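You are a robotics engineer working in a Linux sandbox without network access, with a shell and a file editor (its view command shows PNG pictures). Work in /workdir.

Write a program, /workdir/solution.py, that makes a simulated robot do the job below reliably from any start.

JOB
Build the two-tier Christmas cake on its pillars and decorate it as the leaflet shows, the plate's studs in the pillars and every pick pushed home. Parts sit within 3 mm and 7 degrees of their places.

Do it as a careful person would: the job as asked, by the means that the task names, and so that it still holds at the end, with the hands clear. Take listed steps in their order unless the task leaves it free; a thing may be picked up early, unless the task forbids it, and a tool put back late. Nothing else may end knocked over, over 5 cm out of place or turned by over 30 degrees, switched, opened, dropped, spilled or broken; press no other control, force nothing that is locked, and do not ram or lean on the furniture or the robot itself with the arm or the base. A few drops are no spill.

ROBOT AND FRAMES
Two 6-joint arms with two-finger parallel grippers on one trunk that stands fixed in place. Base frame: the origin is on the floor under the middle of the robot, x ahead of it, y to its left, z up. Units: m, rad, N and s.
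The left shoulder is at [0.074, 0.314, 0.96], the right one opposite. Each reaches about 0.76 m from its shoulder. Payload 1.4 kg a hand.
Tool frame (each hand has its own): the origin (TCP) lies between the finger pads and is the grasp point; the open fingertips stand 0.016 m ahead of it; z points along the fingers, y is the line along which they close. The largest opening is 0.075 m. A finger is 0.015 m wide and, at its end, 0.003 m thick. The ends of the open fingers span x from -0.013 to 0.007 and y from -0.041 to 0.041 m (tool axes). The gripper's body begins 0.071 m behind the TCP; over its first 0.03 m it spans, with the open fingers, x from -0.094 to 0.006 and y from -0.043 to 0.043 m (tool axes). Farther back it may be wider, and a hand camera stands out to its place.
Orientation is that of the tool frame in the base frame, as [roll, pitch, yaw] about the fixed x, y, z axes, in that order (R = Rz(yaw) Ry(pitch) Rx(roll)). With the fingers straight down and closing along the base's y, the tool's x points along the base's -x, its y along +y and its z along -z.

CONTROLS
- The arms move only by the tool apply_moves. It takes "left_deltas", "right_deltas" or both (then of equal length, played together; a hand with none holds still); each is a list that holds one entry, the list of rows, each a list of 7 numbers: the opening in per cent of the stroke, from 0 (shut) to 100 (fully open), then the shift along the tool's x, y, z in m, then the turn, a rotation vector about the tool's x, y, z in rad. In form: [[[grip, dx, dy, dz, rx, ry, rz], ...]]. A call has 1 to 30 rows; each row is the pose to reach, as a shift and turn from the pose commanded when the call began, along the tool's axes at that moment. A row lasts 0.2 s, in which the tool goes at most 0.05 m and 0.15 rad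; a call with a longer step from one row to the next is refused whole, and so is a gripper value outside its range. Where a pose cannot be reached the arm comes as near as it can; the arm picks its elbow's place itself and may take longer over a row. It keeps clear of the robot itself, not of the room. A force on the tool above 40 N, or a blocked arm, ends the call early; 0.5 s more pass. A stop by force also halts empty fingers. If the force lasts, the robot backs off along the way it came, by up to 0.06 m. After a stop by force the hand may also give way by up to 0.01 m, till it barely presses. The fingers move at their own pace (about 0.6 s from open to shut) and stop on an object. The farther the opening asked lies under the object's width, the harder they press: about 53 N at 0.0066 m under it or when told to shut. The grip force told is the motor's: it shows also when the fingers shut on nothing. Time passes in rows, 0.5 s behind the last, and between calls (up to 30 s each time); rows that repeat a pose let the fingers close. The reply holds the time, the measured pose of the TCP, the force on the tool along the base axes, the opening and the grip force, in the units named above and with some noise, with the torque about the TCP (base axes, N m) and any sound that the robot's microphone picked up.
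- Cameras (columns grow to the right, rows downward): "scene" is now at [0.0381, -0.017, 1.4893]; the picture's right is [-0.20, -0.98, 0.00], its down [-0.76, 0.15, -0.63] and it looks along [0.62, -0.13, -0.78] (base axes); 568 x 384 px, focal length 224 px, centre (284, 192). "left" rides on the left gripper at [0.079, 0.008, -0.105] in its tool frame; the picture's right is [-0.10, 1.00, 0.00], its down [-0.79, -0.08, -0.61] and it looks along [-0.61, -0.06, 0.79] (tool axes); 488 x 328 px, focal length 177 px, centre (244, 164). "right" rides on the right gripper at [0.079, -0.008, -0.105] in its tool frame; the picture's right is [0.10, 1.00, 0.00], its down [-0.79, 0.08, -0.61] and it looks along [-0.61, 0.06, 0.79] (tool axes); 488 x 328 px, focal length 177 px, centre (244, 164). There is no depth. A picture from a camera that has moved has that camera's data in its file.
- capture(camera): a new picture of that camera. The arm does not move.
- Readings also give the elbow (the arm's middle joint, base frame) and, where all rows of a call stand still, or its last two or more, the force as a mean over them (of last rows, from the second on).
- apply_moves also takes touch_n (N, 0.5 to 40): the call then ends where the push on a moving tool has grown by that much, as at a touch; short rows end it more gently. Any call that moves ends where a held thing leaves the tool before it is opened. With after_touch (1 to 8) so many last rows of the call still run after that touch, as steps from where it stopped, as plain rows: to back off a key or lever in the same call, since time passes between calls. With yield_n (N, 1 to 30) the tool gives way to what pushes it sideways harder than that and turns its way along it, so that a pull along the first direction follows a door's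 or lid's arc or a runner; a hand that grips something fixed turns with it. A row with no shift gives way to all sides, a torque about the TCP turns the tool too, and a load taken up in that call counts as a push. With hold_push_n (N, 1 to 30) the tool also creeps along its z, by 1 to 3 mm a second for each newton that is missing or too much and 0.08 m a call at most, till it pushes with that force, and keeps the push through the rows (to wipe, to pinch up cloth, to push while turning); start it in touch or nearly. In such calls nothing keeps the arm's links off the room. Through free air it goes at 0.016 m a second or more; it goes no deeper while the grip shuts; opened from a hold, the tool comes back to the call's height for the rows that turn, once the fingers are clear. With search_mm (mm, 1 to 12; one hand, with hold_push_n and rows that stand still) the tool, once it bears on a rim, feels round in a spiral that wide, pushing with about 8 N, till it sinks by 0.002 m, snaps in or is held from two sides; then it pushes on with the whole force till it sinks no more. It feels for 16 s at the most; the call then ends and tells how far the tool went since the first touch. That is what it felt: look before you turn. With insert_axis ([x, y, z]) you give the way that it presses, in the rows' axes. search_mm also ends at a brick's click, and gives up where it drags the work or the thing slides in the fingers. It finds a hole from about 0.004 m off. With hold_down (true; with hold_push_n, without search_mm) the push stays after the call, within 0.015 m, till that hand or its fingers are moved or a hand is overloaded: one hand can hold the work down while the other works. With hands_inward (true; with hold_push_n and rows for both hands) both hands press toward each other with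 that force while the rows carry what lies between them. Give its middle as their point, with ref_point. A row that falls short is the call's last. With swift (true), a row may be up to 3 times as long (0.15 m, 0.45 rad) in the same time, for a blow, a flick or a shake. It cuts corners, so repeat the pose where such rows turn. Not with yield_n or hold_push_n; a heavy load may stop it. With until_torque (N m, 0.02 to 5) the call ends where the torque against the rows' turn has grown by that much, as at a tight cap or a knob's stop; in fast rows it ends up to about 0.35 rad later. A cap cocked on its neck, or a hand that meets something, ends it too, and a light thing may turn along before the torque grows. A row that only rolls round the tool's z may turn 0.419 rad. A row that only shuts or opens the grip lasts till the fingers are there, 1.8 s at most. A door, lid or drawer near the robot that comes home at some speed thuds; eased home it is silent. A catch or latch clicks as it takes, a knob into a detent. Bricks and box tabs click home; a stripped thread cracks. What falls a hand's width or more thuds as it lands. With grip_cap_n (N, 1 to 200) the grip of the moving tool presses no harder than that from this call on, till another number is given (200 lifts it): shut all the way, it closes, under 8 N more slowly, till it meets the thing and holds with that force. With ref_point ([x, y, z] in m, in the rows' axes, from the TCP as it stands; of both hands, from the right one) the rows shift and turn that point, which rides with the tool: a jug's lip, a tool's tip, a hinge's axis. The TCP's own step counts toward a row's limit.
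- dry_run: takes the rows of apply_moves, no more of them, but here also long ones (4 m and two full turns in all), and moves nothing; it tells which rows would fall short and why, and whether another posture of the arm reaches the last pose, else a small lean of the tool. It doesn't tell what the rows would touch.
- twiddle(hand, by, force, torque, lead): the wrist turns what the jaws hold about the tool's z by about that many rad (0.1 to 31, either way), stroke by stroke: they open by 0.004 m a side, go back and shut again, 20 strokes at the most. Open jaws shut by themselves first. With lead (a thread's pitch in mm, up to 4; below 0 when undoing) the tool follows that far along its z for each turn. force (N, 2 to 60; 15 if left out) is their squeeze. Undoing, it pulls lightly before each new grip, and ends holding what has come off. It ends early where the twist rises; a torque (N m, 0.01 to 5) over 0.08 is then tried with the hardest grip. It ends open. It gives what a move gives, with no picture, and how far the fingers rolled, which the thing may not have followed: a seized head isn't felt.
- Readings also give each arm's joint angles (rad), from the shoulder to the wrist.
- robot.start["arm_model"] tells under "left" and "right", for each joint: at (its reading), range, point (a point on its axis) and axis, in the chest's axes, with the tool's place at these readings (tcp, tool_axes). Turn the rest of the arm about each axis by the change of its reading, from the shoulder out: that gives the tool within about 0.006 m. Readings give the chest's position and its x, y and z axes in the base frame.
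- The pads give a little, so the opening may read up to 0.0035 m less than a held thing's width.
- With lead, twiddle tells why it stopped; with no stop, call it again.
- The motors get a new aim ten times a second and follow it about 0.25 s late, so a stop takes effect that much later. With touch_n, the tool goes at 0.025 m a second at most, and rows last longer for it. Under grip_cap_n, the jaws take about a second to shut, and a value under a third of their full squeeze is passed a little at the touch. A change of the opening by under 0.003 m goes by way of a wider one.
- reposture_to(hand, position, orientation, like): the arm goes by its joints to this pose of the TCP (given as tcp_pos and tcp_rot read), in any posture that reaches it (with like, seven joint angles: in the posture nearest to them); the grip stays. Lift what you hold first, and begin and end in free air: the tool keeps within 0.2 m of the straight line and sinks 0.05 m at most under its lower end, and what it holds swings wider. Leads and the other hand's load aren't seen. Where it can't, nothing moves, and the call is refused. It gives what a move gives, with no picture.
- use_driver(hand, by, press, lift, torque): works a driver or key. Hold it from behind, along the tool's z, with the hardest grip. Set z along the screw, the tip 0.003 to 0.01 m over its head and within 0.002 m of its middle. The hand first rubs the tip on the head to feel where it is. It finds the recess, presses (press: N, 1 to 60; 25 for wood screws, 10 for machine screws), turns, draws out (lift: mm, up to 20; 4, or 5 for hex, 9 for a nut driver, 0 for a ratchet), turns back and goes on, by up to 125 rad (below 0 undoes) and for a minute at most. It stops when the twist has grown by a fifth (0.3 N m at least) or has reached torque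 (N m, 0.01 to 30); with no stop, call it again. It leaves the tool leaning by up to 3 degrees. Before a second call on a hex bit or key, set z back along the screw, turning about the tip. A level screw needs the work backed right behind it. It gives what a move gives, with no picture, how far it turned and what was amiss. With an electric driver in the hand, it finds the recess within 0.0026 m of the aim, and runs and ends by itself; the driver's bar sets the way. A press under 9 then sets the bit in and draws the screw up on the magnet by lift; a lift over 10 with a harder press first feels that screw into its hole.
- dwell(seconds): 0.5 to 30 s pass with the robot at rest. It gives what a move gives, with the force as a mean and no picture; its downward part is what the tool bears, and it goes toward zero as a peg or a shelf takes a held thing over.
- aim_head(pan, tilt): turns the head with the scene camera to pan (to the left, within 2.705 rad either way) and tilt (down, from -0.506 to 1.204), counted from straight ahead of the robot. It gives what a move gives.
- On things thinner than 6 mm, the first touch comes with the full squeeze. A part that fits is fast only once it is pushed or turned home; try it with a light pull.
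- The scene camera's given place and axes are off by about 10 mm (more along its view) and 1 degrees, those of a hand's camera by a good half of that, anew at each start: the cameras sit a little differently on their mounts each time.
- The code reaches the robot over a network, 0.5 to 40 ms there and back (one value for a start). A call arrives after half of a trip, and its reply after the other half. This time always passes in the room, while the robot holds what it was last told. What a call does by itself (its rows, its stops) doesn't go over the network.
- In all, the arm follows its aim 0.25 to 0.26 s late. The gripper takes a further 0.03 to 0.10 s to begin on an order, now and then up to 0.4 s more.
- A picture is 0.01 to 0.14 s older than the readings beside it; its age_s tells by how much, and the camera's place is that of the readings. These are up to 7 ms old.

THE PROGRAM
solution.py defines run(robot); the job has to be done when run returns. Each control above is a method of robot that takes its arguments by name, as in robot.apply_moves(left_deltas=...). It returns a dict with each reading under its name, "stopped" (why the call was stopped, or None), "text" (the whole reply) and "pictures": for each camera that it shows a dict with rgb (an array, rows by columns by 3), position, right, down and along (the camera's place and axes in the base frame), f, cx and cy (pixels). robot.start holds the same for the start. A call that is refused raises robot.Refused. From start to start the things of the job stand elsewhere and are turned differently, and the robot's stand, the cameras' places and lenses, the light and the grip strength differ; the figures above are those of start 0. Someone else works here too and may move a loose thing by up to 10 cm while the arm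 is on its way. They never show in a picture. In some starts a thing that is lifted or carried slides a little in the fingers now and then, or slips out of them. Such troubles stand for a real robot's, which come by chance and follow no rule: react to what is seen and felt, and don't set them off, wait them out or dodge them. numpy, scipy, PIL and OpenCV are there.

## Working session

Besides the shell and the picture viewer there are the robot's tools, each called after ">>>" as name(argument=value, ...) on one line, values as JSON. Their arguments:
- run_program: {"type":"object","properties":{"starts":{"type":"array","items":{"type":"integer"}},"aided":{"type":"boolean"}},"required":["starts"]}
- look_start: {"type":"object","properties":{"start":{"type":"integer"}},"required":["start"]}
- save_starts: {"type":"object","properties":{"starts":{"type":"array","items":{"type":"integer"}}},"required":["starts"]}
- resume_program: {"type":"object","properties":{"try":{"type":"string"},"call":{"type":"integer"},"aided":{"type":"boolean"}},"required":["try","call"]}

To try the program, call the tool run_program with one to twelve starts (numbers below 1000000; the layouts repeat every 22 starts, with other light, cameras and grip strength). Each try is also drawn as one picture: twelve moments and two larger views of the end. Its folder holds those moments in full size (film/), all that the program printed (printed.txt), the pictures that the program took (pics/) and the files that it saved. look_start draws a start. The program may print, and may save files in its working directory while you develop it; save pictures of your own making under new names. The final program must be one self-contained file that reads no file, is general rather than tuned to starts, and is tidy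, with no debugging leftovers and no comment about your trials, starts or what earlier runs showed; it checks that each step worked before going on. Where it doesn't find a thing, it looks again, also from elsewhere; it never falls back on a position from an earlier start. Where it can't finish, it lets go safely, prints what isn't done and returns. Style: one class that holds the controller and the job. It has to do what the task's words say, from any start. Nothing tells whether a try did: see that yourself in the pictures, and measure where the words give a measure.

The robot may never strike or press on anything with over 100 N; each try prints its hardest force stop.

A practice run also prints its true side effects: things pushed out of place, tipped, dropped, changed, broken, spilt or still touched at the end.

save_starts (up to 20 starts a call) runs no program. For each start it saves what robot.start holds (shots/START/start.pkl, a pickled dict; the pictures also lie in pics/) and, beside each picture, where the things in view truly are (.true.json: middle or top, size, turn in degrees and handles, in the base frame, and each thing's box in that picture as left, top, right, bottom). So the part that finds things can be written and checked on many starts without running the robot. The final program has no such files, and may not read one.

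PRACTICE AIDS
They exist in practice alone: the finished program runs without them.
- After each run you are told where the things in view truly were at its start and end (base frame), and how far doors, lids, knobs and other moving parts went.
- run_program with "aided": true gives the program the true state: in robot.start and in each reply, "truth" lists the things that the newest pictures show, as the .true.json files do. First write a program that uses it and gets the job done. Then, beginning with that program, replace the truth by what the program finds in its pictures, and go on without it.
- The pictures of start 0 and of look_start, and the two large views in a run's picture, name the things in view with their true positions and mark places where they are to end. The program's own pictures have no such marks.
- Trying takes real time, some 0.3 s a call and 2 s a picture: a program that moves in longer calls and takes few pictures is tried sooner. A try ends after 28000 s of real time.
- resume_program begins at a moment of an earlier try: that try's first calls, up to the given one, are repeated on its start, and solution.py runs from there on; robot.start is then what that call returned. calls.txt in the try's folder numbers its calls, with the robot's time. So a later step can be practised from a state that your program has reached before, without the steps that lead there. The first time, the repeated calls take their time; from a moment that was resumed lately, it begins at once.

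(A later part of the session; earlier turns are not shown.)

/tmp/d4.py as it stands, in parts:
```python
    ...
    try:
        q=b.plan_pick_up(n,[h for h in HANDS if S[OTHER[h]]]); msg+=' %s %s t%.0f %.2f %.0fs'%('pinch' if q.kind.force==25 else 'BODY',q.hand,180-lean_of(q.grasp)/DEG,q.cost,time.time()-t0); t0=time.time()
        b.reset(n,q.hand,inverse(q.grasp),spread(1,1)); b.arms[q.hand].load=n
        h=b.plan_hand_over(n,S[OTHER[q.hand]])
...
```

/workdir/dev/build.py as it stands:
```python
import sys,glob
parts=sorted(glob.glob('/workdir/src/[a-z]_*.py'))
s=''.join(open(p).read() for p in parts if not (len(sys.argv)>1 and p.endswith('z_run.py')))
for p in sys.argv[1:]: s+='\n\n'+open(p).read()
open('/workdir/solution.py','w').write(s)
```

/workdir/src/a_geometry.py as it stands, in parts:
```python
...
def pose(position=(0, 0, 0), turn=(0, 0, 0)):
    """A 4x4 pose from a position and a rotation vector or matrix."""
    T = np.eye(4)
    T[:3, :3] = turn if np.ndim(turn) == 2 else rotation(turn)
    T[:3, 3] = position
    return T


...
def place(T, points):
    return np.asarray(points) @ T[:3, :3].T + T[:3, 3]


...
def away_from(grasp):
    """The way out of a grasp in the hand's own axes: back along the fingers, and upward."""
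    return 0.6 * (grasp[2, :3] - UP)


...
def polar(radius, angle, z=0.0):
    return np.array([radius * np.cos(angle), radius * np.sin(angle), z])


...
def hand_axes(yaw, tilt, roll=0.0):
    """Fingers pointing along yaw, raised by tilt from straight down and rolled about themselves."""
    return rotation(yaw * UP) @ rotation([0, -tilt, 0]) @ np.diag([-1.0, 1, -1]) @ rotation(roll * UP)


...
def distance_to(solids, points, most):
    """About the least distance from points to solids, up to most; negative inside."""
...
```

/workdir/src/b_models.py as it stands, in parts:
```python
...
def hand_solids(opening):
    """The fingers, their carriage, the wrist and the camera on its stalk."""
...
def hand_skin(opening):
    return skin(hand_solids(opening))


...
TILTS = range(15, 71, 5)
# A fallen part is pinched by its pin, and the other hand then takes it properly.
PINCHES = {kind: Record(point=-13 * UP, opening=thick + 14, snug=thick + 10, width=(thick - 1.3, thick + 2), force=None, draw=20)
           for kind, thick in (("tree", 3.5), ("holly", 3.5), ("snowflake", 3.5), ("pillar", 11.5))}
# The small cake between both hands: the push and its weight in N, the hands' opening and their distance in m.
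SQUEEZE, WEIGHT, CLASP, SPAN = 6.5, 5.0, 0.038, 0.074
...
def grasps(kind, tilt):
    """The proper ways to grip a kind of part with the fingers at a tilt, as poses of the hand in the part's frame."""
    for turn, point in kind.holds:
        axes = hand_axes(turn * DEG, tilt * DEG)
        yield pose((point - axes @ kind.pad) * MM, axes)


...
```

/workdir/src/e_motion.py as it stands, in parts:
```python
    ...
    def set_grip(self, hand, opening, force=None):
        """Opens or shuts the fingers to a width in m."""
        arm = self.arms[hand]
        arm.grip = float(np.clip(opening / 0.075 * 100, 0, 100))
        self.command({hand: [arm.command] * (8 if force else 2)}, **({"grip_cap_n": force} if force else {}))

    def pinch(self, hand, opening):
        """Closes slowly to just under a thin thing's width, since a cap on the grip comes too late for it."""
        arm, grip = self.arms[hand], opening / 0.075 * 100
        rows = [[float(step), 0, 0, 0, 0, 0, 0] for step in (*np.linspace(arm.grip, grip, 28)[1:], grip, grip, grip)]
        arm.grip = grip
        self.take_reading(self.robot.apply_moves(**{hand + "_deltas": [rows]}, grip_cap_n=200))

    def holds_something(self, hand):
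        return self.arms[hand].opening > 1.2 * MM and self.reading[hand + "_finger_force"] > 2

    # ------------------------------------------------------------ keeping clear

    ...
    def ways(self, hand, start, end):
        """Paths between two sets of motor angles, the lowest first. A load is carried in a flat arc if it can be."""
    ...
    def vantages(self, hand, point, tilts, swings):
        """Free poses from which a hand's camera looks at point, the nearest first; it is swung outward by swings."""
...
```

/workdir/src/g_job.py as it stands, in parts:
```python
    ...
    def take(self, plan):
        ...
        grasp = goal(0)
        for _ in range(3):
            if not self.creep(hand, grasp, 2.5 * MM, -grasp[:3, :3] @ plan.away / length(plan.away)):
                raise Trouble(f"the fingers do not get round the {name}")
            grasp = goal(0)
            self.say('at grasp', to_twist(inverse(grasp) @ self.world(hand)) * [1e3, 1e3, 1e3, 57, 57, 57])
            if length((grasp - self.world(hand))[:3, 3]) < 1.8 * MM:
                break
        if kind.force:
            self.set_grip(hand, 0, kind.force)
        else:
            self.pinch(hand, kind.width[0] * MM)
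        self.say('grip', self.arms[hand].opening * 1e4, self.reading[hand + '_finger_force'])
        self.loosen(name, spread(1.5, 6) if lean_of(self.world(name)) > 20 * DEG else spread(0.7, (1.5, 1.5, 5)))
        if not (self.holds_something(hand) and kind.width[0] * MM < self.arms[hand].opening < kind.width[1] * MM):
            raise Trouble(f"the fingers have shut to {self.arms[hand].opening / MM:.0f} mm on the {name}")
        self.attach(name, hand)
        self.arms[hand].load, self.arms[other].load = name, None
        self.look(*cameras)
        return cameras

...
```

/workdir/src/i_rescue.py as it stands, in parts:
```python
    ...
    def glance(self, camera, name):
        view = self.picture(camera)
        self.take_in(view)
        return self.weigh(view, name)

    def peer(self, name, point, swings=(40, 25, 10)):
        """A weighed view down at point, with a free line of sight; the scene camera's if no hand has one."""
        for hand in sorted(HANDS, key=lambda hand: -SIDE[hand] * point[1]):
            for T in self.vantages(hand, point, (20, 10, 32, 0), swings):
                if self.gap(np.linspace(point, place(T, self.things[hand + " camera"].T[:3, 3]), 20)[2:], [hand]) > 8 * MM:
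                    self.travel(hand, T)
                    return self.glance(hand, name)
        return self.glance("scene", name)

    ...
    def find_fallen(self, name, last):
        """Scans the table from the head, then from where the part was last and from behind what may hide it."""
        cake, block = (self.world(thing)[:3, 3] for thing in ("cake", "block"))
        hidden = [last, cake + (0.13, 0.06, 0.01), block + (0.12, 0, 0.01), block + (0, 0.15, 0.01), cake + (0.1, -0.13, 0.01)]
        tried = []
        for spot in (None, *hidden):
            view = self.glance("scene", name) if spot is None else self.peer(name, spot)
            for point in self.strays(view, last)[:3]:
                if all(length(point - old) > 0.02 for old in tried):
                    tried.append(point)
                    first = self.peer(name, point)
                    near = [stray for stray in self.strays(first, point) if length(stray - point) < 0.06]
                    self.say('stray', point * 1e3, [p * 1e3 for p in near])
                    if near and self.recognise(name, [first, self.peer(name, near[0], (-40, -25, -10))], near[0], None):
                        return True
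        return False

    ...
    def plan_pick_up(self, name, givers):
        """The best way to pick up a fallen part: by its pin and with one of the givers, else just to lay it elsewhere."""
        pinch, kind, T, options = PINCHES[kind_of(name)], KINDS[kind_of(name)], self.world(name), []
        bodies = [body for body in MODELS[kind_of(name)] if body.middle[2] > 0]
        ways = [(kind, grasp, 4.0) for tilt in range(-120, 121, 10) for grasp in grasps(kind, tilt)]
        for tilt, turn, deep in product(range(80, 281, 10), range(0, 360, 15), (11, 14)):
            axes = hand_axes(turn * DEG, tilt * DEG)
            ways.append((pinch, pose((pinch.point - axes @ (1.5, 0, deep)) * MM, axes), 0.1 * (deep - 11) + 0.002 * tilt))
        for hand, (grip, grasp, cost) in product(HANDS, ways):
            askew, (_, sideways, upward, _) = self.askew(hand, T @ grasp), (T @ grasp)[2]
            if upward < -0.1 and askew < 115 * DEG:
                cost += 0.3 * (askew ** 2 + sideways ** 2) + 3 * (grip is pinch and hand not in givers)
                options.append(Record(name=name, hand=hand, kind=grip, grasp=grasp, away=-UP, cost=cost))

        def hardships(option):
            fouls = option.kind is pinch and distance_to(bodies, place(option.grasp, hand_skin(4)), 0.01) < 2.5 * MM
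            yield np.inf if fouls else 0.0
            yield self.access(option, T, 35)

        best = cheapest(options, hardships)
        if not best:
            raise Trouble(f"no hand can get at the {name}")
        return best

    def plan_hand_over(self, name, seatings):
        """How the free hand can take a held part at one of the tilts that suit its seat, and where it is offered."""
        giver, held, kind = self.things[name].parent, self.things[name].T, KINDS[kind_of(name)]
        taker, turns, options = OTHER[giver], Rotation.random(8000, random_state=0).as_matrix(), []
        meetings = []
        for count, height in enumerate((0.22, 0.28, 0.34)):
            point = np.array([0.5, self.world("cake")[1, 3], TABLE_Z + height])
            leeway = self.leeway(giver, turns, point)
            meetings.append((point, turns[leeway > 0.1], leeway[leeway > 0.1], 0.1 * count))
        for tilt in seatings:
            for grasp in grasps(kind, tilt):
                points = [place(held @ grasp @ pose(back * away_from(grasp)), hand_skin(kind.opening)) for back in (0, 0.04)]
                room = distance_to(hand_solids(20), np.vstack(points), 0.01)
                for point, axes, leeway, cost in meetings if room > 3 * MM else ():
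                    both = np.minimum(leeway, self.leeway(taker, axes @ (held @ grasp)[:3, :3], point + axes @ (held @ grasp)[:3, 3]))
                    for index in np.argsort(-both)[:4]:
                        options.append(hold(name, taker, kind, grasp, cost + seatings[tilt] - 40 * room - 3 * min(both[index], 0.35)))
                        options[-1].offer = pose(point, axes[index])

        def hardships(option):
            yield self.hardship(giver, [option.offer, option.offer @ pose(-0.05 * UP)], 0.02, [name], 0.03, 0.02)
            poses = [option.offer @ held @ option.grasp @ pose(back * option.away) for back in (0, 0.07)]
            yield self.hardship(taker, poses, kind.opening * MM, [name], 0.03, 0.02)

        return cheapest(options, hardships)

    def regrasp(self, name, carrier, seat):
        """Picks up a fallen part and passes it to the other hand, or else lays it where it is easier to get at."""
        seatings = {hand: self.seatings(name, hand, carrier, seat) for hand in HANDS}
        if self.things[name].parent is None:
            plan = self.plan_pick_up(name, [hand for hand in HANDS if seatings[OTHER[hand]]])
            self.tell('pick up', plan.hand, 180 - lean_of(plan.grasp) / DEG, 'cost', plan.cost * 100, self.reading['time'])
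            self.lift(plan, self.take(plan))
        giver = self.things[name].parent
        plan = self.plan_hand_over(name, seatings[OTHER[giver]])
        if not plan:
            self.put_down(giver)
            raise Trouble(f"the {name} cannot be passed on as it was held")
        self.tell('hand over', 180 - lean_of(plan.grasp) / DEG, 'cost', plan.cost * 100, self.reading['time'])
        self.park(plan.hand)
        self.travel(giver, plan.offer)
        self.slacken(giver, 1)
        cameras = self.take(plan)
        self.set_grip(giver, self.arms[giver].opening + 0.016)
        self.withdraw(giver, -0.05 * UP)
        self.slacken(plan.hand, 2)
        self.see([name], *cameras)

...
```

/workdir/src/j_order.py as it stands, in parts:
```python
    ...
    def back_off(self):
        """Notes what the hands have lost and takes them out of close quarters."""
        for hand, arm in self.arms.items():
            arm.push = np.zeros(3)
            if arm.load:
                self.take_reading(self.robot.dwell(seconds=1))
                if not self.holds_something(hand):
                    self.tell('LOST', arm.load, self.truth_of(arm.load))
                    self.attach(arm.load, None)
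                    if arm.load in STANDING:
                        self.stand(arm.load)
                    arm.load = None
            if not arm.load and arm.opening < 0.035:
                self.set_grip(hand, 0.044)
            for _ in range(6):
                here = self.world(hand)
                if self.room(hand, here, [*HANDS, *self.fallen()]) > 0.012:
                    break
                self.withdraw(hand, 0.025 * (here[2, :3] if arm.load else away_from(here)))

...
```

```bash
cd /workdir && python3 - <<'EOF'
def sub(p,a,b):
    s=open(p).read(); assert a in s,(p,a); open(p,'w').write(s.replace(a,b))
sub('src/i_rescue.py','''        for spot in (None, *hidden):
            view = self.glance("scene", name) if spot is None else self.peer(name, spot)
''','''        for spot, way in ((None, 0), *product(hidden, (1, -1))):
            view = self.peer(name, spot, way) if way else self.glance("scene", name)
''')
sub('src/i_rescue.py','self.peer(name, near[0], (-40, -25, -10))','self.peer(name, near[0], -1)')
sub('src/i_rescue.py','''    def peer(self, name, point, swings=(40, 25, 10)):
        """A weighed view down at point, with a free line of sight; the scene camera's if no hand has one."""
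        for hand in sorted(HANDS, key=lambda hand: -SIDE[hand] * point[1]):
            for T in self.vantages(hand, point, (20, 10, 32, 0), swings):
''','''    def peer(self, name, point, way=1):
        """A weighed view down at point, swung outward or the other way; the scene camera's if no hand can see it."""
        for hand in sorted(HANDS, key=lambda hand: -SIDE[hand] * point[1]):
            for T in self.vantages(hand, point, (20, 10, 32, 0), (40 * way, 25 * way, 10 * way)):
''')
EOF
python3 dev/build.py dev/harness.py /tmp/t11.py && python3 dev/names.py
```

```text
undefined set()
self.? set()
unused {'work', 'resumed', '__getattr__', 'felt', 'run'}
```

>>> run_program(starts=[2,4,5,6,7,8,9,10], aided=true)

```text
start 2: the program ran to its end; ended at 789 s after 429 calls; force stops 0; side effects: tc holly2 broken; picture: runs/063_start2/film.png
truly, at the start (base frame, m): large fruit cake middle [0.598, -0.034, 0.783], turned -73.0 degrees; cake pillar middle [0.634, 0.291, 0.817], turned -111.0 degrees; holly pick middle [0.495, 0.34, 0.773], turned -111.0 degrees; cake pillar middle [0.612, 0.235, 0.817], turned -111.0 degrees; holly pick middle [0.473, 0.286, 0.773], turned -71.0 degrees; cake pillar middle [0.59, 0.179, 0.817], turned -111.0 degrees; holly pick middle [0.45, 0.232, 0.773], turned -31.0 degrees; sugar fir tree middle [0.546, 0.293, 0.792], turned -111.0 degrees; separator plate middle [0.466, -0.339, 0.763], turned -94.0 degrees; small fruit cake middle [0.717, -0.264, 0.77], turned -73.0 degrees; snowflake topper middle [0.521, 0.228, 0.789], turned -111.0 degrees; pillar block middle [0.547, 0.261, 0.758], turned -111.0 degrees
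truly, at the end (base frame, m): large fruit cake middle [0.598, -0.034, 0.783], turned -73.0 degrees; cake pillar middle [0.634, 0.291, 0.817], turned -111.0 degrees; holly pick middle [0.495, 0.34, 0.773], turned -111.0 degrees; cake pillar middle [0.612, 0.235, 0.817], turned -111.0 degrees; holly pick middle [0.473, 0.286, 0.773], turned -71.0 degrees; cake pillar middle [0.59, 0.18, 0.817], turned -111.0 degrees; holly pick middle [0.534, -0.057, 0.824], turned -130.0 degrees; sugar fir tree middle [0.598, -0.034, 0.843], turned -82.0 degrees; separator plate middle [0.466, -0.339, 0.763], turned -94.0 degrees; small fruit cake middle [0.717, -0.264, 0.77], turned -73.0 degrees; snowflake topper middle [0.521, 0.228, 0.789], turned -111.0 degrees; pillar block middle [0.547, 0.261, 0.758], turned -111.0 degrees; two-tier fruitcake leaflet middle [0.919, 0.025, 0.873], turned -86.0 degrees
Setback: dropped.
Setback: the fingers have shut to 3 mm on the holly 3.
Setback: the fingers have shut to 3 mm on the holly 3.
Setback: the holly 3 cannot be found.
Setback: the holly 3 cannot be found.
Setback: dropped.

start 4: the program ran to its end; ended at 487 s after 298 calls; force stops 0; side effects: none; picture: runs/063_start4/film.png
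truly, at the start (base frame, m): large fruit cake middle [0.539, -0.044, 0.783], turned -70.0 degrees; cake pillar middle [0.604, 0.307, 0.817], turned -87.0 degrees; holly pick middle [0.458, 0.295, 0.773], turned -87.0 degrees; cake pillar middle [0.607, 0.247, 0.817], turned -87.0 degrees; holly pick middle [0.46, 0.237, 0.773], turned -47.0 degrees; cake pillar middle [0.61, 0.187, 0.817], turned -87.0 degrees; holly pick middle [0.461, 0.178, 0.773], turned -7.0 degrees; sugar fir tree middle [0.524, 0.273, 0.792], turned -87.0 degrees; separator plate middle [0.541, -0.447, 0.763], turned -102.0 degrees; small fruit cake middle [0.679, -0.271, 0.77], turned -102.0 degrees; snowflake topper middle [0.527, 0.203, 0.789], turned -87.0 degrees; pillar block middle [0.537, 0.243, 0.758], turned -87.0 degrees
truly, at the end (base frame, m): large fruit cake middle [0.539, -0.044, 0.783], turned -70.0 degrees; cake pillar middle [0.604, 0.307, 0.817], turned -87.0 degrees; holly pick middle [0.458, 0.295, 0.773], turned -87.0 degrees; cake pillar middle [0.607, 0.247, 0.817], turned -87.0 degrees; holly pick middle [0.46, 0.237, 0.773], turned -47.0 degrees; cake pillar middle [0.61, 0.187, 0.817], turned -87.0 degrees; holly pick middle [0.59, -0.09, 0.824], turned 120.0 degrees; sugar fir tree middle [0.539, -0.044, 0.843], turned 165.0 degrees; separator plate middle [0.541, -0.447, 0.763], turned -102.0 degrees; small fruit cake middle [0.679, -0.271, 0.77], turned -102.0 degrees; snowflake topper middle [0.527, 0.203, 0.789], turned -87.0 degrees; pillar block middle [0.537, 0.244, 0.758], turned -87.0 degrees; two-tier fruitcake leaflet middle [0.887, 0.04, 0.873], turned -85.0 degrees
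Setback: dropped.
Setback: dropped.

start 5: the program ran to its end; ended at 769 s after 351 calls; force stops 0; side effects: tc holly2 broken; picture: runs/063_start5/film.png
truly, at the start (base frame, m): large fruit cake middle [0.564, -0.054, 0.783], turned -108.0 degrees; cake pillar middle [0.577, 0.324, 0.817], turned -85.0 degrees; holly pick middle [0.431, 0.306, 0.773], turned -85.0 degrees; cake pillar middle [0.582, 0.264, 0.817], turned -85.0 degrees; holly pick middle [0.435, 0.248, 0.773], turned -45.0 degrees; cake pillar middle [0.587, 0.204, 0.817], turned -85.0 degrees; holly pick middle [0.438, 0.189, 0.773], turned -5.0 degrees; sugar fir tree middle [0.498, 0.287, 0.792], turned -85.0 degrees; separator plate middle [0.463, -0.41, 0.763], turned -98.0 degrees; small fruit cake middle [0.627, -0.3, 0.77], turned -74.0 degrees; snowflake topper middle [0.504, 0.217, 0.789], turned -85.0 degrees; pillar block middle [0.512, 0.258, 0.758], turned -85.0 degrees
truly, at the end (base frame, m): large fruit cake middle [0.564, -0.054, 0.783], turned -108.0 degrees; cake pillar middle [0.577, 0.328, 0.817], turned -86.0 degrees; holly pick middle [0.431, 0.312, 0.773], turned -86.0 degrees; cake pillar middle [0.581, 0.268, 0.817], turned -85.0 degrees; holly pick middle [0.434, 0.254, 0.773], turned -46.0 degrees; cake pillar middle [0.586, 0.209, 0.817], turned -85.0 degrees; holly pick middle [0.51, 0.155, 0.757], turned -119.0 degrees; sugar fir tree middle [0.564, -0.053, 0.843], turned 48.0 degrees; separator plate middle [0.463, -0.41, 0.763], turned -98.0 degrees; small fruit cake middle [0.627, -0.3, 0.77], turned -74.0 degrees; snowflake topper middle [0.503, 0.222, 0.789], turned -86.0 degrees; pillar block middle [0.512, 0.263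, 0.758], turned -86.0 degrees; two-tier fruitcake leaflet middle [0.872, -0.15, 0.873], turned -76.0 degrees
Setback: dropped.
Setback: the fingers have shut to 3 mm on the holly 3.
Setback: the holly 3 cannot be found.
Setback: the holly 3 cannot be found.
Setback: the holly 3 cannot be found.
Setback: the holly 3 cannot be found.
Setback: the holly 3 cannot be found.
Setback: dropped.

start 6: the program ran to its end; ended at 518 s after 249 calls; force stops 0; side effects: none; picture: runs/063_start6/film.png
truly, at the start (base frame, m): large fruit cake middle [0.617, -0.05, 0.783], turned -87.0 degrees; cake pillar middle [0.627, 0.241, 0.817], turned -99.0 degrees; holly pick middle [0.481, 0.259, 0.773], turned -99.0 degrees; cake pillar middle [0.617, 0.182, 0.817], turned -99.0 degrees; holly pick middle [0.471, 0.202, 0.773], turned -59.0 degrees; cake pillar middle [0.608, 0.123, 0.817], turned -99.0 degrees; holly pick middle [0.46, 0.144, 0.773], turned -19.0 degrees; sugar fir tree middle [0.541, 0.224, 0.792], turned -99.0 degrees; separator plate middle [0.483, -0.381, 0.763], turned -127.0 degrees; small fruit cake middle [0.66, -0.263, 0.77], turned -72.0 degrees; snowflake topper middle [0.53, 0.155, 0.789], turned -99.0 degrees
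truly, at the end (base frame, m): large fruit cake middle [0.53, -0.088, 0.783], turned -86.0 degrees; cake pillar middle [0.627, 0.241, 0.817], turned -99.0 degrees; holly pick middle [0.471, 0.202, 0.773], turned -59.0 degrees; cake pillar middle [0.608, 0.123, 0.817], turned -99.0 degrees; holly pick middle [0.569, -0.142, 0.824], turned -17.0 degrees; sugar fir tree middle [0.618, 0.015, 0.753], turned -129.0 degrees; separator plate middle [0.483, -0.381, 0.763], turned -127.0 degrees; small fruit cake middle [0.66, -0.263, 0.77], turned -72.0 degrees; snowflake topper middle [0.53, 0.155, 0.789], turned -112.0 degrees; pillar block middle [0.548, 0.193, 0.758], turned -99.0 degrees; two-tier fruitcake leaflet middle [0.9, -0.065, 0.873], turned -95.0 degrees
Setback: dropped.
Setback: dropped.
Setback: no hand can get at the tree.
Setback: no hand can get at the tree.
Setback: no hand can get at the tree.
Setback: no hand can get at the tree.
Setback: no hand can get at the tree.
Setback: no hand can get at the tree.

start 7: the program ran to its end; ended at 491 s after 297 calls; force stops 0; side effects: none; picture: runs/063_start7/film.png
truly, at the start (base frame, m): large fruit cake middle [0.538, -0.015, 0.783], turned -97.0 degrees; cake pillar middle [0.598, 0.312, 0.817], turned -90.0 degrees; holly pick middle [0.451, 0.307, 0.773], turned -90.0 degrees; cake pillar middle [0.598, 0.252, 0.817], turned -90.0 degrees; holly pick middle [0.45, 0.249, 0.773], turned -50.0 degrees; cake pillar middle [0.598, 0.192, 0.817], turned -90.0 degrees; holly pick middle [0.448, 0.19, 0.773], turned -10.0 degrees; sugar fir tree middle [0.516, 0.282, 0.792], turned -90.0 degrees; separator plate middle [0.478, -0.338, 0.763], turned -85.0 degrees;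 small fruit cake middle [0.679, -0.235, 0.77], turned -55.0 degrees; snowflake topper middle [0.516, 0.212, 0.789], turned -90.0 degrees; pillar block middle [0.528, 0.252, 0.758], turned -90.0 degrees
truly, at the end (base frame, m): large fruit cake middle [0.538, -0.015, 0.783], turned -97.0 degrees; cake pillar middle [0.598, 0.312, 0.817], turned -90.0 degrees; holly pick middle [0.577, 0.039, 0.824], turned 122.0 degrees; cake pillar middle [0.598, 0.252, 0.817], turned -90.0 degrees; holly pick middle [0.45, 0.249, 0.773], turned -50.0 degrees; cake pillar middle [0.598, 0.192, 0.817], turned -90.0 degrees; holly pick middle [0.448, 0.19, 0.773], turned -10.0 degrees; sugar fir tree middle [0.539, -0.015, 0.843], turned 139.0 degrees; separator plate middle [0.478, -0.338, 0.763], turned -85.0 degrees; small fruit cake middle [0.679, -0.235, 0.77], turned -55.0 degrees; snowflake topper middle [0.516, 0.211, 0.789], turned -88.0 degrees; pillar block middle [0.528, 0.252, 0.758], turned -90.0 degrees; two-tier fruitcake leaflet middle [0.92, -0.07, 0.873], turned -99.0 degrees
Setback: dropped.
Setback: dropped.

start 8: the program ran to its end; ended at 730 s after 401 calls; force stops 0; side effects: tc holly0 broken; picture: runs/063_start8/film.png
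truly, at the start (base frame, m): large fruit cake middle [0.568, -0.075, 0.783], turned -85.0 degrees; cake pillar middle [0.634, 0.303, 0.817], turned -97.0 degrees; holly pick middle [0.488, 0.317, 0.773], turned -97.0 degrees; cake pillar middle [0.627, 0.243, 0.817], turned -97.0 degrees; holly pick middle [0.48, 0.259, 0.773], turned -57.0 degrees; cake pillar middle [0.619, 0.184, 0.817], turned -97.0 degrees; holly pick middle [0.471, 0.201, 0.773], turned -17.0 degrees; sugar fir tree middle [0.549, 0.284, 0.792], turned -97.0 degrees; separator plate middle [0.47, -0.36, 0.763], turned -107.0 degrees; small fruit cake middle [0.632, -0.303, 0.77], turned -74.0 degrees; snowflake topper middle [0.54, 0.214, 0.789], turned -97.0 degrees
truly, at the end (base frame, m): large fruit cake middle [0.568, -0.075, 0.783], turned -85.0 degrees; cake pillar middle [0.635, 0.303, 0.817], turned -97.0 degrees; holly pick middle [0.578, 0.086, 0.755], turned 55.0 degrees; cake pillar middle [0.627, 0.243, 0.817], turned -97.0 degrees; holly pick middle [0.48, 0.26, 0.773], turned -57.0 degrees; cake pillar middle [0.619, 0.184, 0.817], turned -97.0 degrees; holly pick middle [0.471, 0.201, 0.773], turned -17.0 degrees; sugar fir tree middle [0.568, -0.076, 0.843], turned -33.0 degrees; separator plate middle [0.47, -0.36, 0.763], turned -107.0 degrees; small fruit cake middle [0.632, -0.303, 0.77], turned -74.0 degrees; snowflake topper middle [0.54, 0.214, 0.789], turned -73.0 degrees; pillar block middle [0.557, 0.252, 0.758], turned -97.0 degrees; two-tier fruitcake leaflet middle [0.895, -0.124, 0.873], turned -75.0 degrees
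Setback: dropped.
Setback: the fingers have shut to 1 mm on the holly 1.
Setback: the holly 1 is not seen where it should be.
Setback: the holly 1 is not seen where it should be.
Setback: the holly 1 is not seen where it should be.
Setback: the holly 1 is not seen where it should be.
Setback: the holly 1 is not seen where it should be.
Setback: dropped.
Setback: there is no clear way for the left hand.

start 9: the program ran to its end; ended at 962 s after 460 calls; force stops 0; side effects: tc holly0 broken; picture: runs/063_start9/film.png
truly, at the start (base frame, m): large fruit cake middle [0.575, -0.053, 0.783], turned -89.0 degrees; cake pillar middle [0.643, 0.268, 0.817], turned -102.0 degrees; holly pick middle [0.498, 0.294, 0.773], turned -102.0 degrees; cake pillar middle [0.63, 0.209, 0.817], turned -102.0 degrees; holly pick middle [0.485, 0.237, 0.773], turned -62.0 degrees; cake pillar middle [0.618, 0.15, 0.817], turned -102.0 degrees; holly pick middle [0.471, 0.18, 0.773], turned -22.0 degrees; sugar fir tree middle [0.556, 0.256, 0.792], turned -102.0 degrees; separator plate middle [0.531, -0.439, 0.763], turned -121.0 degrees; small fruit cake middle [0.664, -0.27, 0.77], turned -79.0 degrees; snowflake topper middle [0.542, 0.187, 0.789], turned -102.0 degrees
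truly, at the end (base frame, m): large fruit cake middle [0.577, -0.059, 0.783], turned -89.0 degrees; cake pillar middle [0.643, 0.268, 0.817], turned -102.0 degrees; holly pick middle [0.438, 0.062, 0.749], turned -60.0 degrees; cake pillar middle [0.63, 0.209, 0.817], turned -102.0 degrees; holly pick middle [0.485, 0.237, 0.773], turned -62.0 degrees; cake pillar middle [0.618, 0.151, 0.817], turned -102.0 degrees; holly pick middle [0.471, 0.18, 0.773], turned -22.0 degrees; sugar fir tree middle [0.577, -0.058, 0.843], turned 39.0 degrees; separator plate middle [0.531, -0.439, 0.763], turned -121.0 degrees; small fruit cake middle [0.664, -0.27, 0.77], turned -79.0 degrees; snowflake topper middle [0.542, 0.187, 0.789], turned -102.0 degrees; pillar block middle [0.562, 0.224, 0.758], turned -102.0 degrees; two-tier fruitcake leaflet middle [0.865, -0.169, 0.873], turned -94.0 degrees
Setback: dropped.
Setback: the fingers have shut to 3 mm on the holly 1.
Setback: the fingers have shut to 3 mm on the holly 1.
Setback: the holly 1 cannot be found.
Setback: the holly 1 is not seen where it should be.
Setback: the robot was stopped in row 19 (right hand): the held thing left the tool; the commanded pose is now the measured one.
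Setback: the holly 1 is not seen where it should be.
Setback: dropped.

start 10: the program ran to its end; ended at 826 s after 364 calls; force stops 0; side effects: tc holly0 broken; picture: runs/063_start10/film.png
truly, at the start (base frame, m): large fruit cake middle [0.577, 0.008, 0.783], turned -103.0 degrees; cake pillar middle [0.595, 0.316, 0.817], turned -100.0 degrees; holly pick middle [0.449, 0.336, 0.773], turned -100.0 degrees; cake pillar middle [0.584, 0.256, 0.817], turned -100.0 degrees; holly pick middle [0.438, 0.279, 0.773], turned -60.0 degrees; cake pillar middle [0.574, 0.197, 0.817], turned -100.0 degrees; holly pick middle [0.426, 0.221, 0.773], turned -20.0 degrees; sugar fir tree middle [0.509, 0.3, 0.792], turned -100.0 degrees; separator plate middle [0.477, -0.314, 0.763], turned -91.0 degrees; small fruit cake middle [0.64, -0.24, 0.77], turned -78.0 degrees; snowflake topper middle [0.497, 0.231, 0.789], turned -100.0 degrees; pillar block middle [0.515, 0.269, 0.758], turned -100.0 degrees
truly, at the end (base frame, m): large fruit cake middle [0.577, 0.006, 0.783], turned -103.0 degrees; cake pillar middle [0.594, 0.318, 0.817], turned -99.0 degrees; cake pillar middle [0.584, 0.259, 0.817], turned -99.0 degrees; holly pick middle [0.438, 0.28, 0.773], turned -59.0 degrees; cake pillar middle [0.575, 0.2, 0.817], turned -100.0 degrees; holly pick middle [0.427, 0.222, 0.773], turned -19.0 degrees; sugar fir tree middle [0.577, 0.006, 0.843], turned -105.0 degrees; separator plate middle [0.477, -0.314, 0.763], turned -91.0 degrees; small fruit cake middle [0.64, -0.24, 0.77], turned -78.0 degrees; snowflake topper middle [0.497, 0.233, 0.789], turned -99.0 degrees; pillar block middle [0.515, 0.271, 0.758], turned -99.0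 degrees; two-tier fruitcake leaflet middle [0.9, -0.106, 0.873], turned -102.0 degrees
Setback: dropped.
Setback: the fingers have shut to 3 mm on the holly 1.
Setback: the fingers have shut to 2 mm on the holly 1.
Setback: the holly 1 cannot be found.
Setback: the holly 1 cannot be found.
Setback: no hand can get at the holly 1.
Setback: the fingers have shut to 4 mm on the holly 1.
Setback: dropped.
Setback: the tree is not seen where it should be.
```

```bash
cd /workdir; for s in 2 4 5 6 7 8 9 10; do echo "--- $s"; awk '/checkpoint tree/{exit} /LOST/{f=1} f' runs/063_start$s/log.txt | grep "LOST\|pick up\|grip\|at grasp\|TROUBLE\|hand over" | head -7 | cut -c1-130 | sed 's/ | est.*//' ; done; grep -h " grip " runs/063_start*/log.txt | awk '$4<60{printf "%s/%s ", $4, $5}'
```

```text
--- 2
#19 c52 == LOST holly 3 true [0.407, 0.209, 0.757] tilt 180 yaw -157.0
#22 c62 == pick up right 130.0 cost 58.1 117.2
#31 c84 at grasp [-0.5 0.1 -0.0 -0.1 -0.4 0.1]
#31 c85 grip 34.0 0.0
#31 c85 == TROUBLE the fingers have shut to 3 mm on the holly 3 168.9
#35 c98 == pick up right 130.0 cost 54.3 201.1
#44 c120 at grasp [-0.8 0.4 0.5 0.0 -0.5 0.2]
--- 4
#19 c53 == LOST holly 3 true [0.576, 0.142, 0.757] tilt 180 yaw -115.0
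#22 c64 == pick up left 130.0 cost 93.7 133.3
#31 c88 at grasp [0.2 -0.3 -0.3 -0.0 -0.0 -0.2]
#31 c89 grip 32.0 6.6
#35 c94 == hand over 35.0 cost -43.2 195.2
#43 c118 at grasp [-1.3 0.5 -0.1 0.0 -0.1 0.1]
#43 c119 grip 186.0 12.7
--- 5
#15 c42 == LOST holly 3 true [0.509, 0.156, 0.757] tilt 180 yaw -117.0
#18 c53 == pick up right 130.0 cost 82.0 126.1
#27 c75 at grasp [-0.2 -1.1 0.4 0.5 0.4 0.1]
#27 c76 grip 30.0 0.0
#27 c76 == TROUBLE the fingers have shut to 3 mm on the holly 3 184.0
#40 c106 == TROUBLE the holly 3 cannot be found 267.2
#54 c133 == TROUBLE the holly 3 cannot be found 337.1
--- 6
#19 c50 == LOST holly 3 true [0.45, 0.157, 0.793] tilt 180 yaw 86.0
#23 c63 == pick up left 180.0 cost 36.0 122.5
#32 c83 at grasp [-0.2 0.0 1.6 -0.0 0.0 -0.1]
#32 c84 grip 34.0 5.8
#36 c89 == hand over 25.0 cost -66.1 167.9
#44 c112 at grasp [-0.2 -1.2 -0.1 0.2 0.1 0.2]
#44 c113 grip 185.0 13.6
--- 7
#15 c43 == LOST holly 1 true [0.45, 0.249, 0.773] tilt 0 yaw -50.0
#18 c53 == pick up right 170.0 cost 38.1 118.1
#27 c75 at grasp [0.0 1.6 0.2 0.1 -0.1 -0.0]
#27 c76 grip 33.0 5.8
#31 c81 == hand over 35.0 cost -43.2 172.8
#39 c103 at grasp [-0.7 0.4 -0.5 0.5 0.2 -0.2]
#39 c104 grip 185.0 14.1
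--- 8
#15 c43 == LOST holly 1 true [0.471, 0.201, 0.773] tilt 0 yaw -17.0
#18 c53 == pick up left 110.0 cost 53.1 116.0
#27 c73 at grasp [1.5 -1.2 -0.0 -0.2 0.5 -0.2]
#29 c78 at grasp [1.2 -1.0 1.7 -0.4 0.5 -0.3]
#31 c83 at grasp [3.3 -1.3 3.1 0.3 0.6 0.1]
#31 c84 grip 12.0 51.3
#31 c84 == TROUBLE the fingers have shut to 1 mm on the holly 1 166.8
--- 9
#15 c43 == LOST holly 1 true [0.555, 0.091, 0.755] tilt 136 yaw -73.0
#18 c53 == pick up left 180.0 cost 40.4 120.5
#27 c74 at grasp [2.9 0.8 0.7 -0.1 -0.4 0.3]
#29 c79 at grasp [-0.6 -0.1 0.7 -0.3 -1.1 0.4]
#29 c80 grip 31.0 0.0
#29 c80 == TROUBLE the fingers have shut to 3 mm on the holly 1 169.6
#33 c94 == pick up right 130.0 cost 76.2 207.4
--- 10
#17 c47 == LOST holly 1 true [0.57, 0.139, 0.757] tilt 180 yaw 47.0
#20 c58 == pick up left 120.0 cost 84.0 123.8
#29 c80 at grasp [-0.5 -1.4 -0.5 0.3 -0.3 -0.1]
#29 c81 grip 33.0 0.0
#29 c81 == TROUBLE the fingers have shut to 3 mm on the holly 1 177.0
#32 c95 == pick up left 120.0 cost 73.8 216.2
#41 c117 at grasp [0.8 -0.3 -1.4 0.7 0.1 0.9]
33.0/0.0 22.0/3.6 37.0/0.1 34.0/0.0 31.0/0.0 25.0/5.0 25.0/56.0 32.0/6.6 34.0/4.8 30.0/0.0 23.0/55.0 34.0/5.8 33.0/5.8 26.0/60.2 12.0/51.3 23.0/51.1 31.0/0.0 27.0/1.8 23.0/6.6 25.0/3.4 25.0/50.8 
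```

```bash
cd /workdir && cat > solution.py <<'EOF'
import numpy as np
def run(robot):
    def go(ws, **k):
        rows = [[[float(w) / 0.75, 0, 0, 0, 0, 0, 0] for w in ws]]
        r = robot.apply_moves(left_deltas=rows, right_deltas=rows, **k)
        return ['%.1f%s' % (r[h + '_opening'] * 1e3, '!' if r[h + '_finger_force'] > 5 else '') for h in ('left', 'right')]
    for mode in ('ramp', 'step'):
        for ask in (0.8, 1.5, 2.2, 2.6, 3.0, 6.0):
            out = []
            for k in range(7):
                go([12, 12])
                out += go([*np.linspace(12, ask, 24)[1:], ask, ask, ask] if mode == 'ramp' else [ask] * 5)
            print(mode, ask, *out)
EOF
```

```text
(no output)
```

>>> resume_program(try="057_start2", call=1)

```text
start 2: the program ran to its end; ended at 480 s after 168 calls; force stops 0; side effects: none; picture: runs/064_start2/film.png
truly, at the start (base frame, m): large fruit cake middle [0.598, -0.034, 0.783], turned -73.0 degrees; cake pillar middle [0.634, 0.291, 0.817], turned -111.0 degrees; holly pick middle [0.495, 0.34, 0.773], turned -111.0 degrees; cake pillar middle [0.612, 0.235, 0.817], turned -111.0 degrees; holly pick middle [0.473, 0.286, 0.773], turned -71.0 degrees; cake pillar middle [0.59, 0.179, 0.817], turned -111.0 degrees; holly pick middle [0.45, 0.232, 0.773], turned -31.0 degrees; sugar fir tree middle [0.546, 0.293, 0.792], turned -111.0 degrees; separator plate middle [0.466, -0.339, 0.763], turned -94.0 degrees; small fruit cake middle [0.717, -0.264, 0.77], turned -73.0 degrees; snowflake topper middle [0.521, 0.228, 0.789], turned -111.0 degrees; pillar block middle [0.547, 0.261, 0.758], turned -111.0 degrees
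truly, at the end (base frame, m): large fruit cake middle [0.598, -0.034, 0.783], turned -73.0 degrees; cake pillar middle [0.634, 0.291, 0.817], turned -111.0 degrees; holly pick middle [0.495, 0.34, 0.773], turned -111.0 degrees; cake pillar middle [0.612, 0.235, 0.817], turned -111.0 degrees; holly pick middle [0.473, 0.286, 0.773], turned -71.0 degrees; cake pillar middle [0.59, 0.179, 0.817], turned -111.0 degrees; holly pick middle [0.45, 0.232, 0.773], turned -31.0 degrees; sugar fir tree middle [0.546, 0.293, 0.792], turned -111.0 degrees; separator plate middle [0.466, -0.339, 0.763], turned -94.0 degrees; small fruit cake middle [0.717, -0.264, 0.77], turned -73.0 degrees; snowflake topper middle [0.521, 0.228, 0.789], turned -111.0 degrees
ramp 0.8 0.0! 0.0! 0.0! 0.0! 0.0! 0.0! 0.9 0.0! 0.0! 0.0! 0.0! 0.0! 0.0! 0.0!
ramp 1.5 1.5 2.5 2.8 1.5 2.2 2.8 1.9 2.5 2.5 2.8 2.8 1.5 2.2 2.5
ramp 2.2 4.0 1.9 3.1 1.9 2.5 2.8 3.7 3.1 4.0 3.1 3.4 1.5 3.4 2.8
ramp 2.6 4.7 3.4 4.7 4.0 2.2 2.5 4.7 3.1 4.0 3.4 3.1 4.7 2.2 2.5
ramp 3.0 5.0 2.5 4.7 3.1 4.7 2.5 5.0 4.7 3.7 5.0 5.0 4.7 3.7 4.7
ramp 6.0 6.5 7.4 7.7 7.1 6.5 6.5 6.5 6.2 7.1 6.8 7.4 6.8 7.7 7.4
step 0.8 0.0! 0.0! 0.0! 0.0! 0.0! 0.0! 0.0! 0.0! 0.0! 0.0! 0.0! 0.0! 0.0! 0.0!
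step 1.5 1.9 1.9 1.9 1.9 1.9 1.9 1.9 1.9 1.9 1.9 1.9 1.9 1.9 1.9
step 2.2 1.9 1.9 1.9 1.9 1.9 1.9 1.9 1.9 1.9 1.9 1.9 1.9 1.9 1.9
step 2.6 1.9 1.9 1.9 1.9 1.9 1.9 1.9 1.9 1.9 1.9 1.9 1.9 1.9 1.9
step 3.0 1.9 1.9 1.9 1.9 1.9 1.9 1.9 1.9 1.9 1.9 1.9 1.9 1.9 1.9
step 6.0 5.9 5.9 5.9 5.9 5.9 5.9 5.9 5.9 5.9 5.9 5.9 5.9 5.9 6.2
```

```bash
cd /workdir && python3 - <<'EOF'
def sub(p,a,b):
    s=open(p).read(); assert a in s,(p,a); open(p,'w').write(s.replace(a,b))
s=open('src/e_motion.py').read(); s=s[:s.index("    def pinch(self")]+s[s.index("    # ------------------------------------------------------------ keeping clear"):]; open('src/e_motion.py','w').write(s)
sub('src/g_job.py','''        if kind.force:
            self.set_grip(hand, 0, kind.force)
        else:
            self.pinch(hand, kind.width[0] * MM)
''','''        self.set_grip(hand, 0, kind.force)
''')
sub('src/g_job.py','''if not (self.holds_something(hand) and kind.width[0] * MM < self.arms[hand].opening < kind.width[1] * MM):''','''if not kind.width[0] * MM < self.arms[hand].opening < kind.width[1] * MM:''')
sub('src/j_order.py','if not self.holds_something(hand):','if arm.opening < MM:')
s=open('src/b_models.py').read()
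a=s.index("# A fallen part is pinched"); b=s.index("# The small cake between both hands")
s=s[:a]+'''# A fallen part is taken from below, and the other hand then takes it properly. Most are pinched by the pin, but the
# first touch on so thin a thing comes with the full squeeze, which a holly does not bear: it is held by its leaves.
PINCHES = {kind: Record(holds=[(turn, deep * UP) for turn in range(0, 360, 15) for deep in (-12, -15)], pad=(1.5, 0, 12),
                        opening=thick + 14, snug=thick + 10, width=(thick - 2.7, thick + 2), force=20, draw=20)
           for kind, thick in (("tree", 4), ("snowflake", 4), ("pillar", 12))}
PINCHES["holly"] = Record(holds=[(leaf + turn, polar(out, leaf * DEG, 1.5)) for leaf in (90, 210, 330)
                                 for turn, out in ((90, 3.4), (270, 3.4), (0, -9), (180, -9))],
                          pad=(1.5, 0, 10), opening=44, snug=40, width=(24, 36), force=12, draw=20)
'''+s[b:]
open('src/b_models.py','w').write(s)
sub('src/i_rescue.py','''        for tilt, turn, deep in product(range(80, 281, 10), range(0, 360, 15), (11, 14)):
            axes = hand_axes(turn * DEG, tilt * DEG)
            ways.append((pinch, pose((pinch.point - axes @ (1.5, 0, deep)) * MM, axes), 0.1 * (deep - 11) + 0.002 * tilt))
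''','''        ways += [(pinch, grasp, 0.002 * abs(tilt - 180)) for tilt in range(80, 281, 10) for grasp in grasps(pinch, tilt)]
''')
sub('src/i_rescue.py','''distance_to(bodies, place(option.grasp, hand_skin(4)), 0.01) < 2.5 * MM''','''distance_to(bodies, place(option.grasp, hand_skin(pinch.width[1])), 0.01) < 2 * MM''')
sub('src/i_rescue.py','''by its pin and with one of the givers''','''from below and with one of the givers''')
sub('src/i_rescue.py','''                points = [place(held @ grasp @ pose(back * away_from(grasp)), hand_skin(kind.opening)) for back in (0, 0.04)]
                room = distance_to(hand_solids(20), np.vstack(points), 0.01)
                for point, axes, leeway, cost in meetings if room > 3 * MM else ():
''','''                points = [place(held @ grasp @ pose(back * away_from(grasp)), hand_skin(opening))
                          for back, opening in ((0, kind.snug or kind.opening), (0.015, kind.opening), (0.04, kind.opening))]
                room = distance_to(self.things[giver].solids, np.vstack(points), 0.01)
                for point, axes, leeway, cost in meetings if room > 1.5 * MM else ():
''')
sub('src/i_rescue.py','seatings[tilt] - 40 * room','seatings[tilt] - 100 * room')
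sub('src/i_rescue.py','self.set_grip(giver, self.arms[giver].opening + 0.016)','self.set_grip(giver, self.arms[giver].opening + 0.012)')
EOF
sed -i "s/'pinch' if q.kind.force==25 else 'BODY'/'pinch' if q.kind.draw==20 and not hasattr(q.kind,'pin') else 'BODY'/; s/b.arms\[q.hand\].load=n/b.arms[q.hand].load=n; b.things[q.hand].solids=hand_solids(round(sum(q.kind.width)\/2))/" /tmp/d4.py; timeout 570 python3 /tmp/d4.py holly | cut -c1-170
```

```text
1 holly 2 t180 [0.465, 0.247, 0.793] seat 5/9 3s pinch left t180 0.17 1s over t40 -0.52 z0.96 [-50  43  55] [30 33 80] 0s
1 holly 3 t129 [0.59, 0.166, 0.759] seat 5/9 3s pinch left t180 0.12 0s over t40 -0.28 z0.96 [-61  33  79] [-1 42 90] 0s
1 holly 1 t136 [0.553, 0.147, 0.758] seat 5/9 3s pinch left t120 0.55 1s over t40 -0.51 z1.02 [ 45  47 100] [-69  82  61] 0s
2 holly 2 t180 [0.484, 0.054, 0.757] seat 0/7 2s pinch left t150 0.22 1s over t45 -0.17 z0.96 [-26  73  80] [38 27 90] 0s
3 holly 3 t117 [0.504, 0.007, 0.84] seat 6/11 3s no hand can get at the holly 3
3 holly 1 t136 [0.479, 0.178, 0.794] seat 6/11 3s pinch right t170 0.25 1s over t50 0.01 z0.96 [-63  42  33] [36 41 89] 0s
3 holly 2 t180 [0.555, 0.099, 0.757] seat 6/11 3s pinch left t150 0.46 1s over t25 -0.58 z0.96 [-69  66  79] [ 4 21 93] 0s
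4 holly 2 t59 [0.471, 0.212, 0.788] seat 6/9 3s BODY right t10 4.03 1s over - 0s
4 holly 1 t117 [0.503, 0.207, 0.794] seat 6/9 3s no hand can get at the holly 1
4 holly 3 t180 [0.562, -0.018, 0.844] seat 6/9 3s pinch left t140 0.28 1s over t35 -0.44 z1.02 [ 14  29 103] [-71  69  57] 0s
5 holly 1 t59 [0.444, 0.274, 0.784] seat 5/10 3s BODY right t0 4.01 1s over - 0s
5 holly 2 t107 [0.45, 0.285, 0.789] seat 5/10 3s BODY right t40 4.26 2s over - 0s
5 holly 3 t180 [0.392, -0.074, 0.757] seat 5/10 3s pinch right t180 0.20 1s over t60 0.18 z0.96 [-62  43 -90] [49 55 91] 0s
6 holly 1 t180 [0.515, 0.269, 0.793] seat 2/7 2s pinch left t170 0.20 1s over t45 -0.34 z0.96 [-47  52  55] [40 30 80] 0s
6 holly 2 t180 [0.537, 0.198, 0.793] seat 2/7 2s pinch left t140 0.44 1s over t50 -0.36 z1.02 [-66  88  55] [46 29 83] 0s
6 holly 3 t136 [0.492, 0.006, 0.755] seat 2/7 2s pinch left t150 0.66 2s over t45 -0.21 z0.96 [-40  41   9] [ 8 42 51] 0s
8 holly 2 t107 [0.434, 0.066, 0.753] seat 4/9 3s BODY left t110 4.13 3s over - 0s
8 holly 1 t180 [0.467, 0.223, 0.793] seat 4/9 3s pinch left t180 0.28 1s over t35 -0.64 z0.96 [-55  33  10] [-51  33  91] 0s
8 holly 3 t180 [0.597, -0.019, 0.844] seat 4/9 3s pinch left t130 0.26 1s over t35 -0.42 z0.96 [-65 105  84] [36 25 82] 0s
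9 holly 1 t180 [0.635, 0.084, 0.757] seat 4/9 2s no hand can get at the holly 1
9 holly 2 t107 [0.43, -0.175, 0.753] seat 4/9 3s BODY right t120 4.07 3s over - 0s
9 holly 3 t172 [0.629, 0.099, 0.758] seat 4/9 2s no hand can get at the holly 3
12 holly 3 t136 [0.535, 0.115, 0.758] seat 3/8 2s pinch right t180 0.05 0s over t70 0.55 z0.96 [-54  73   1] [-2 42 82] 0s
12 holly 1 t180 [0.443, 0.093, 0.757] seat 3/8 2s pinch left t180 0.15 1s over t40 -0.28 z0.96 [-37  40  20] [17 30 91] 0s
12 holly 2 t180 [0.535, 0.152, 0.757] seat 3/8 2s pinch left t170 1.72 3s over t40 -0.70 z0.96 [-49  42  55] [ 7 31 99] 0s
13 holly 2 t136 [0.473, 0.256, 0.791] seat 5/7 2s pinch left t180 0.34 1s over t50 -0.29 z0.96 [-43  42  54] [37 40 85] 0s
13 holly 1 t136 [0.526, 0.112, 0.759] seat 5/7 2s pinch left t120 0.48 1s over t50 -0.35 z1.02 [26 25 99] [-65 109  42] 0s
13 holly 3 t180 [0.465, 0.174, 0.757] seat 5/7 3s pinch left t180 0.26 1s over t50 -0.05 z0.96 [-60  58 -18] [-45  32  89] 0s
```

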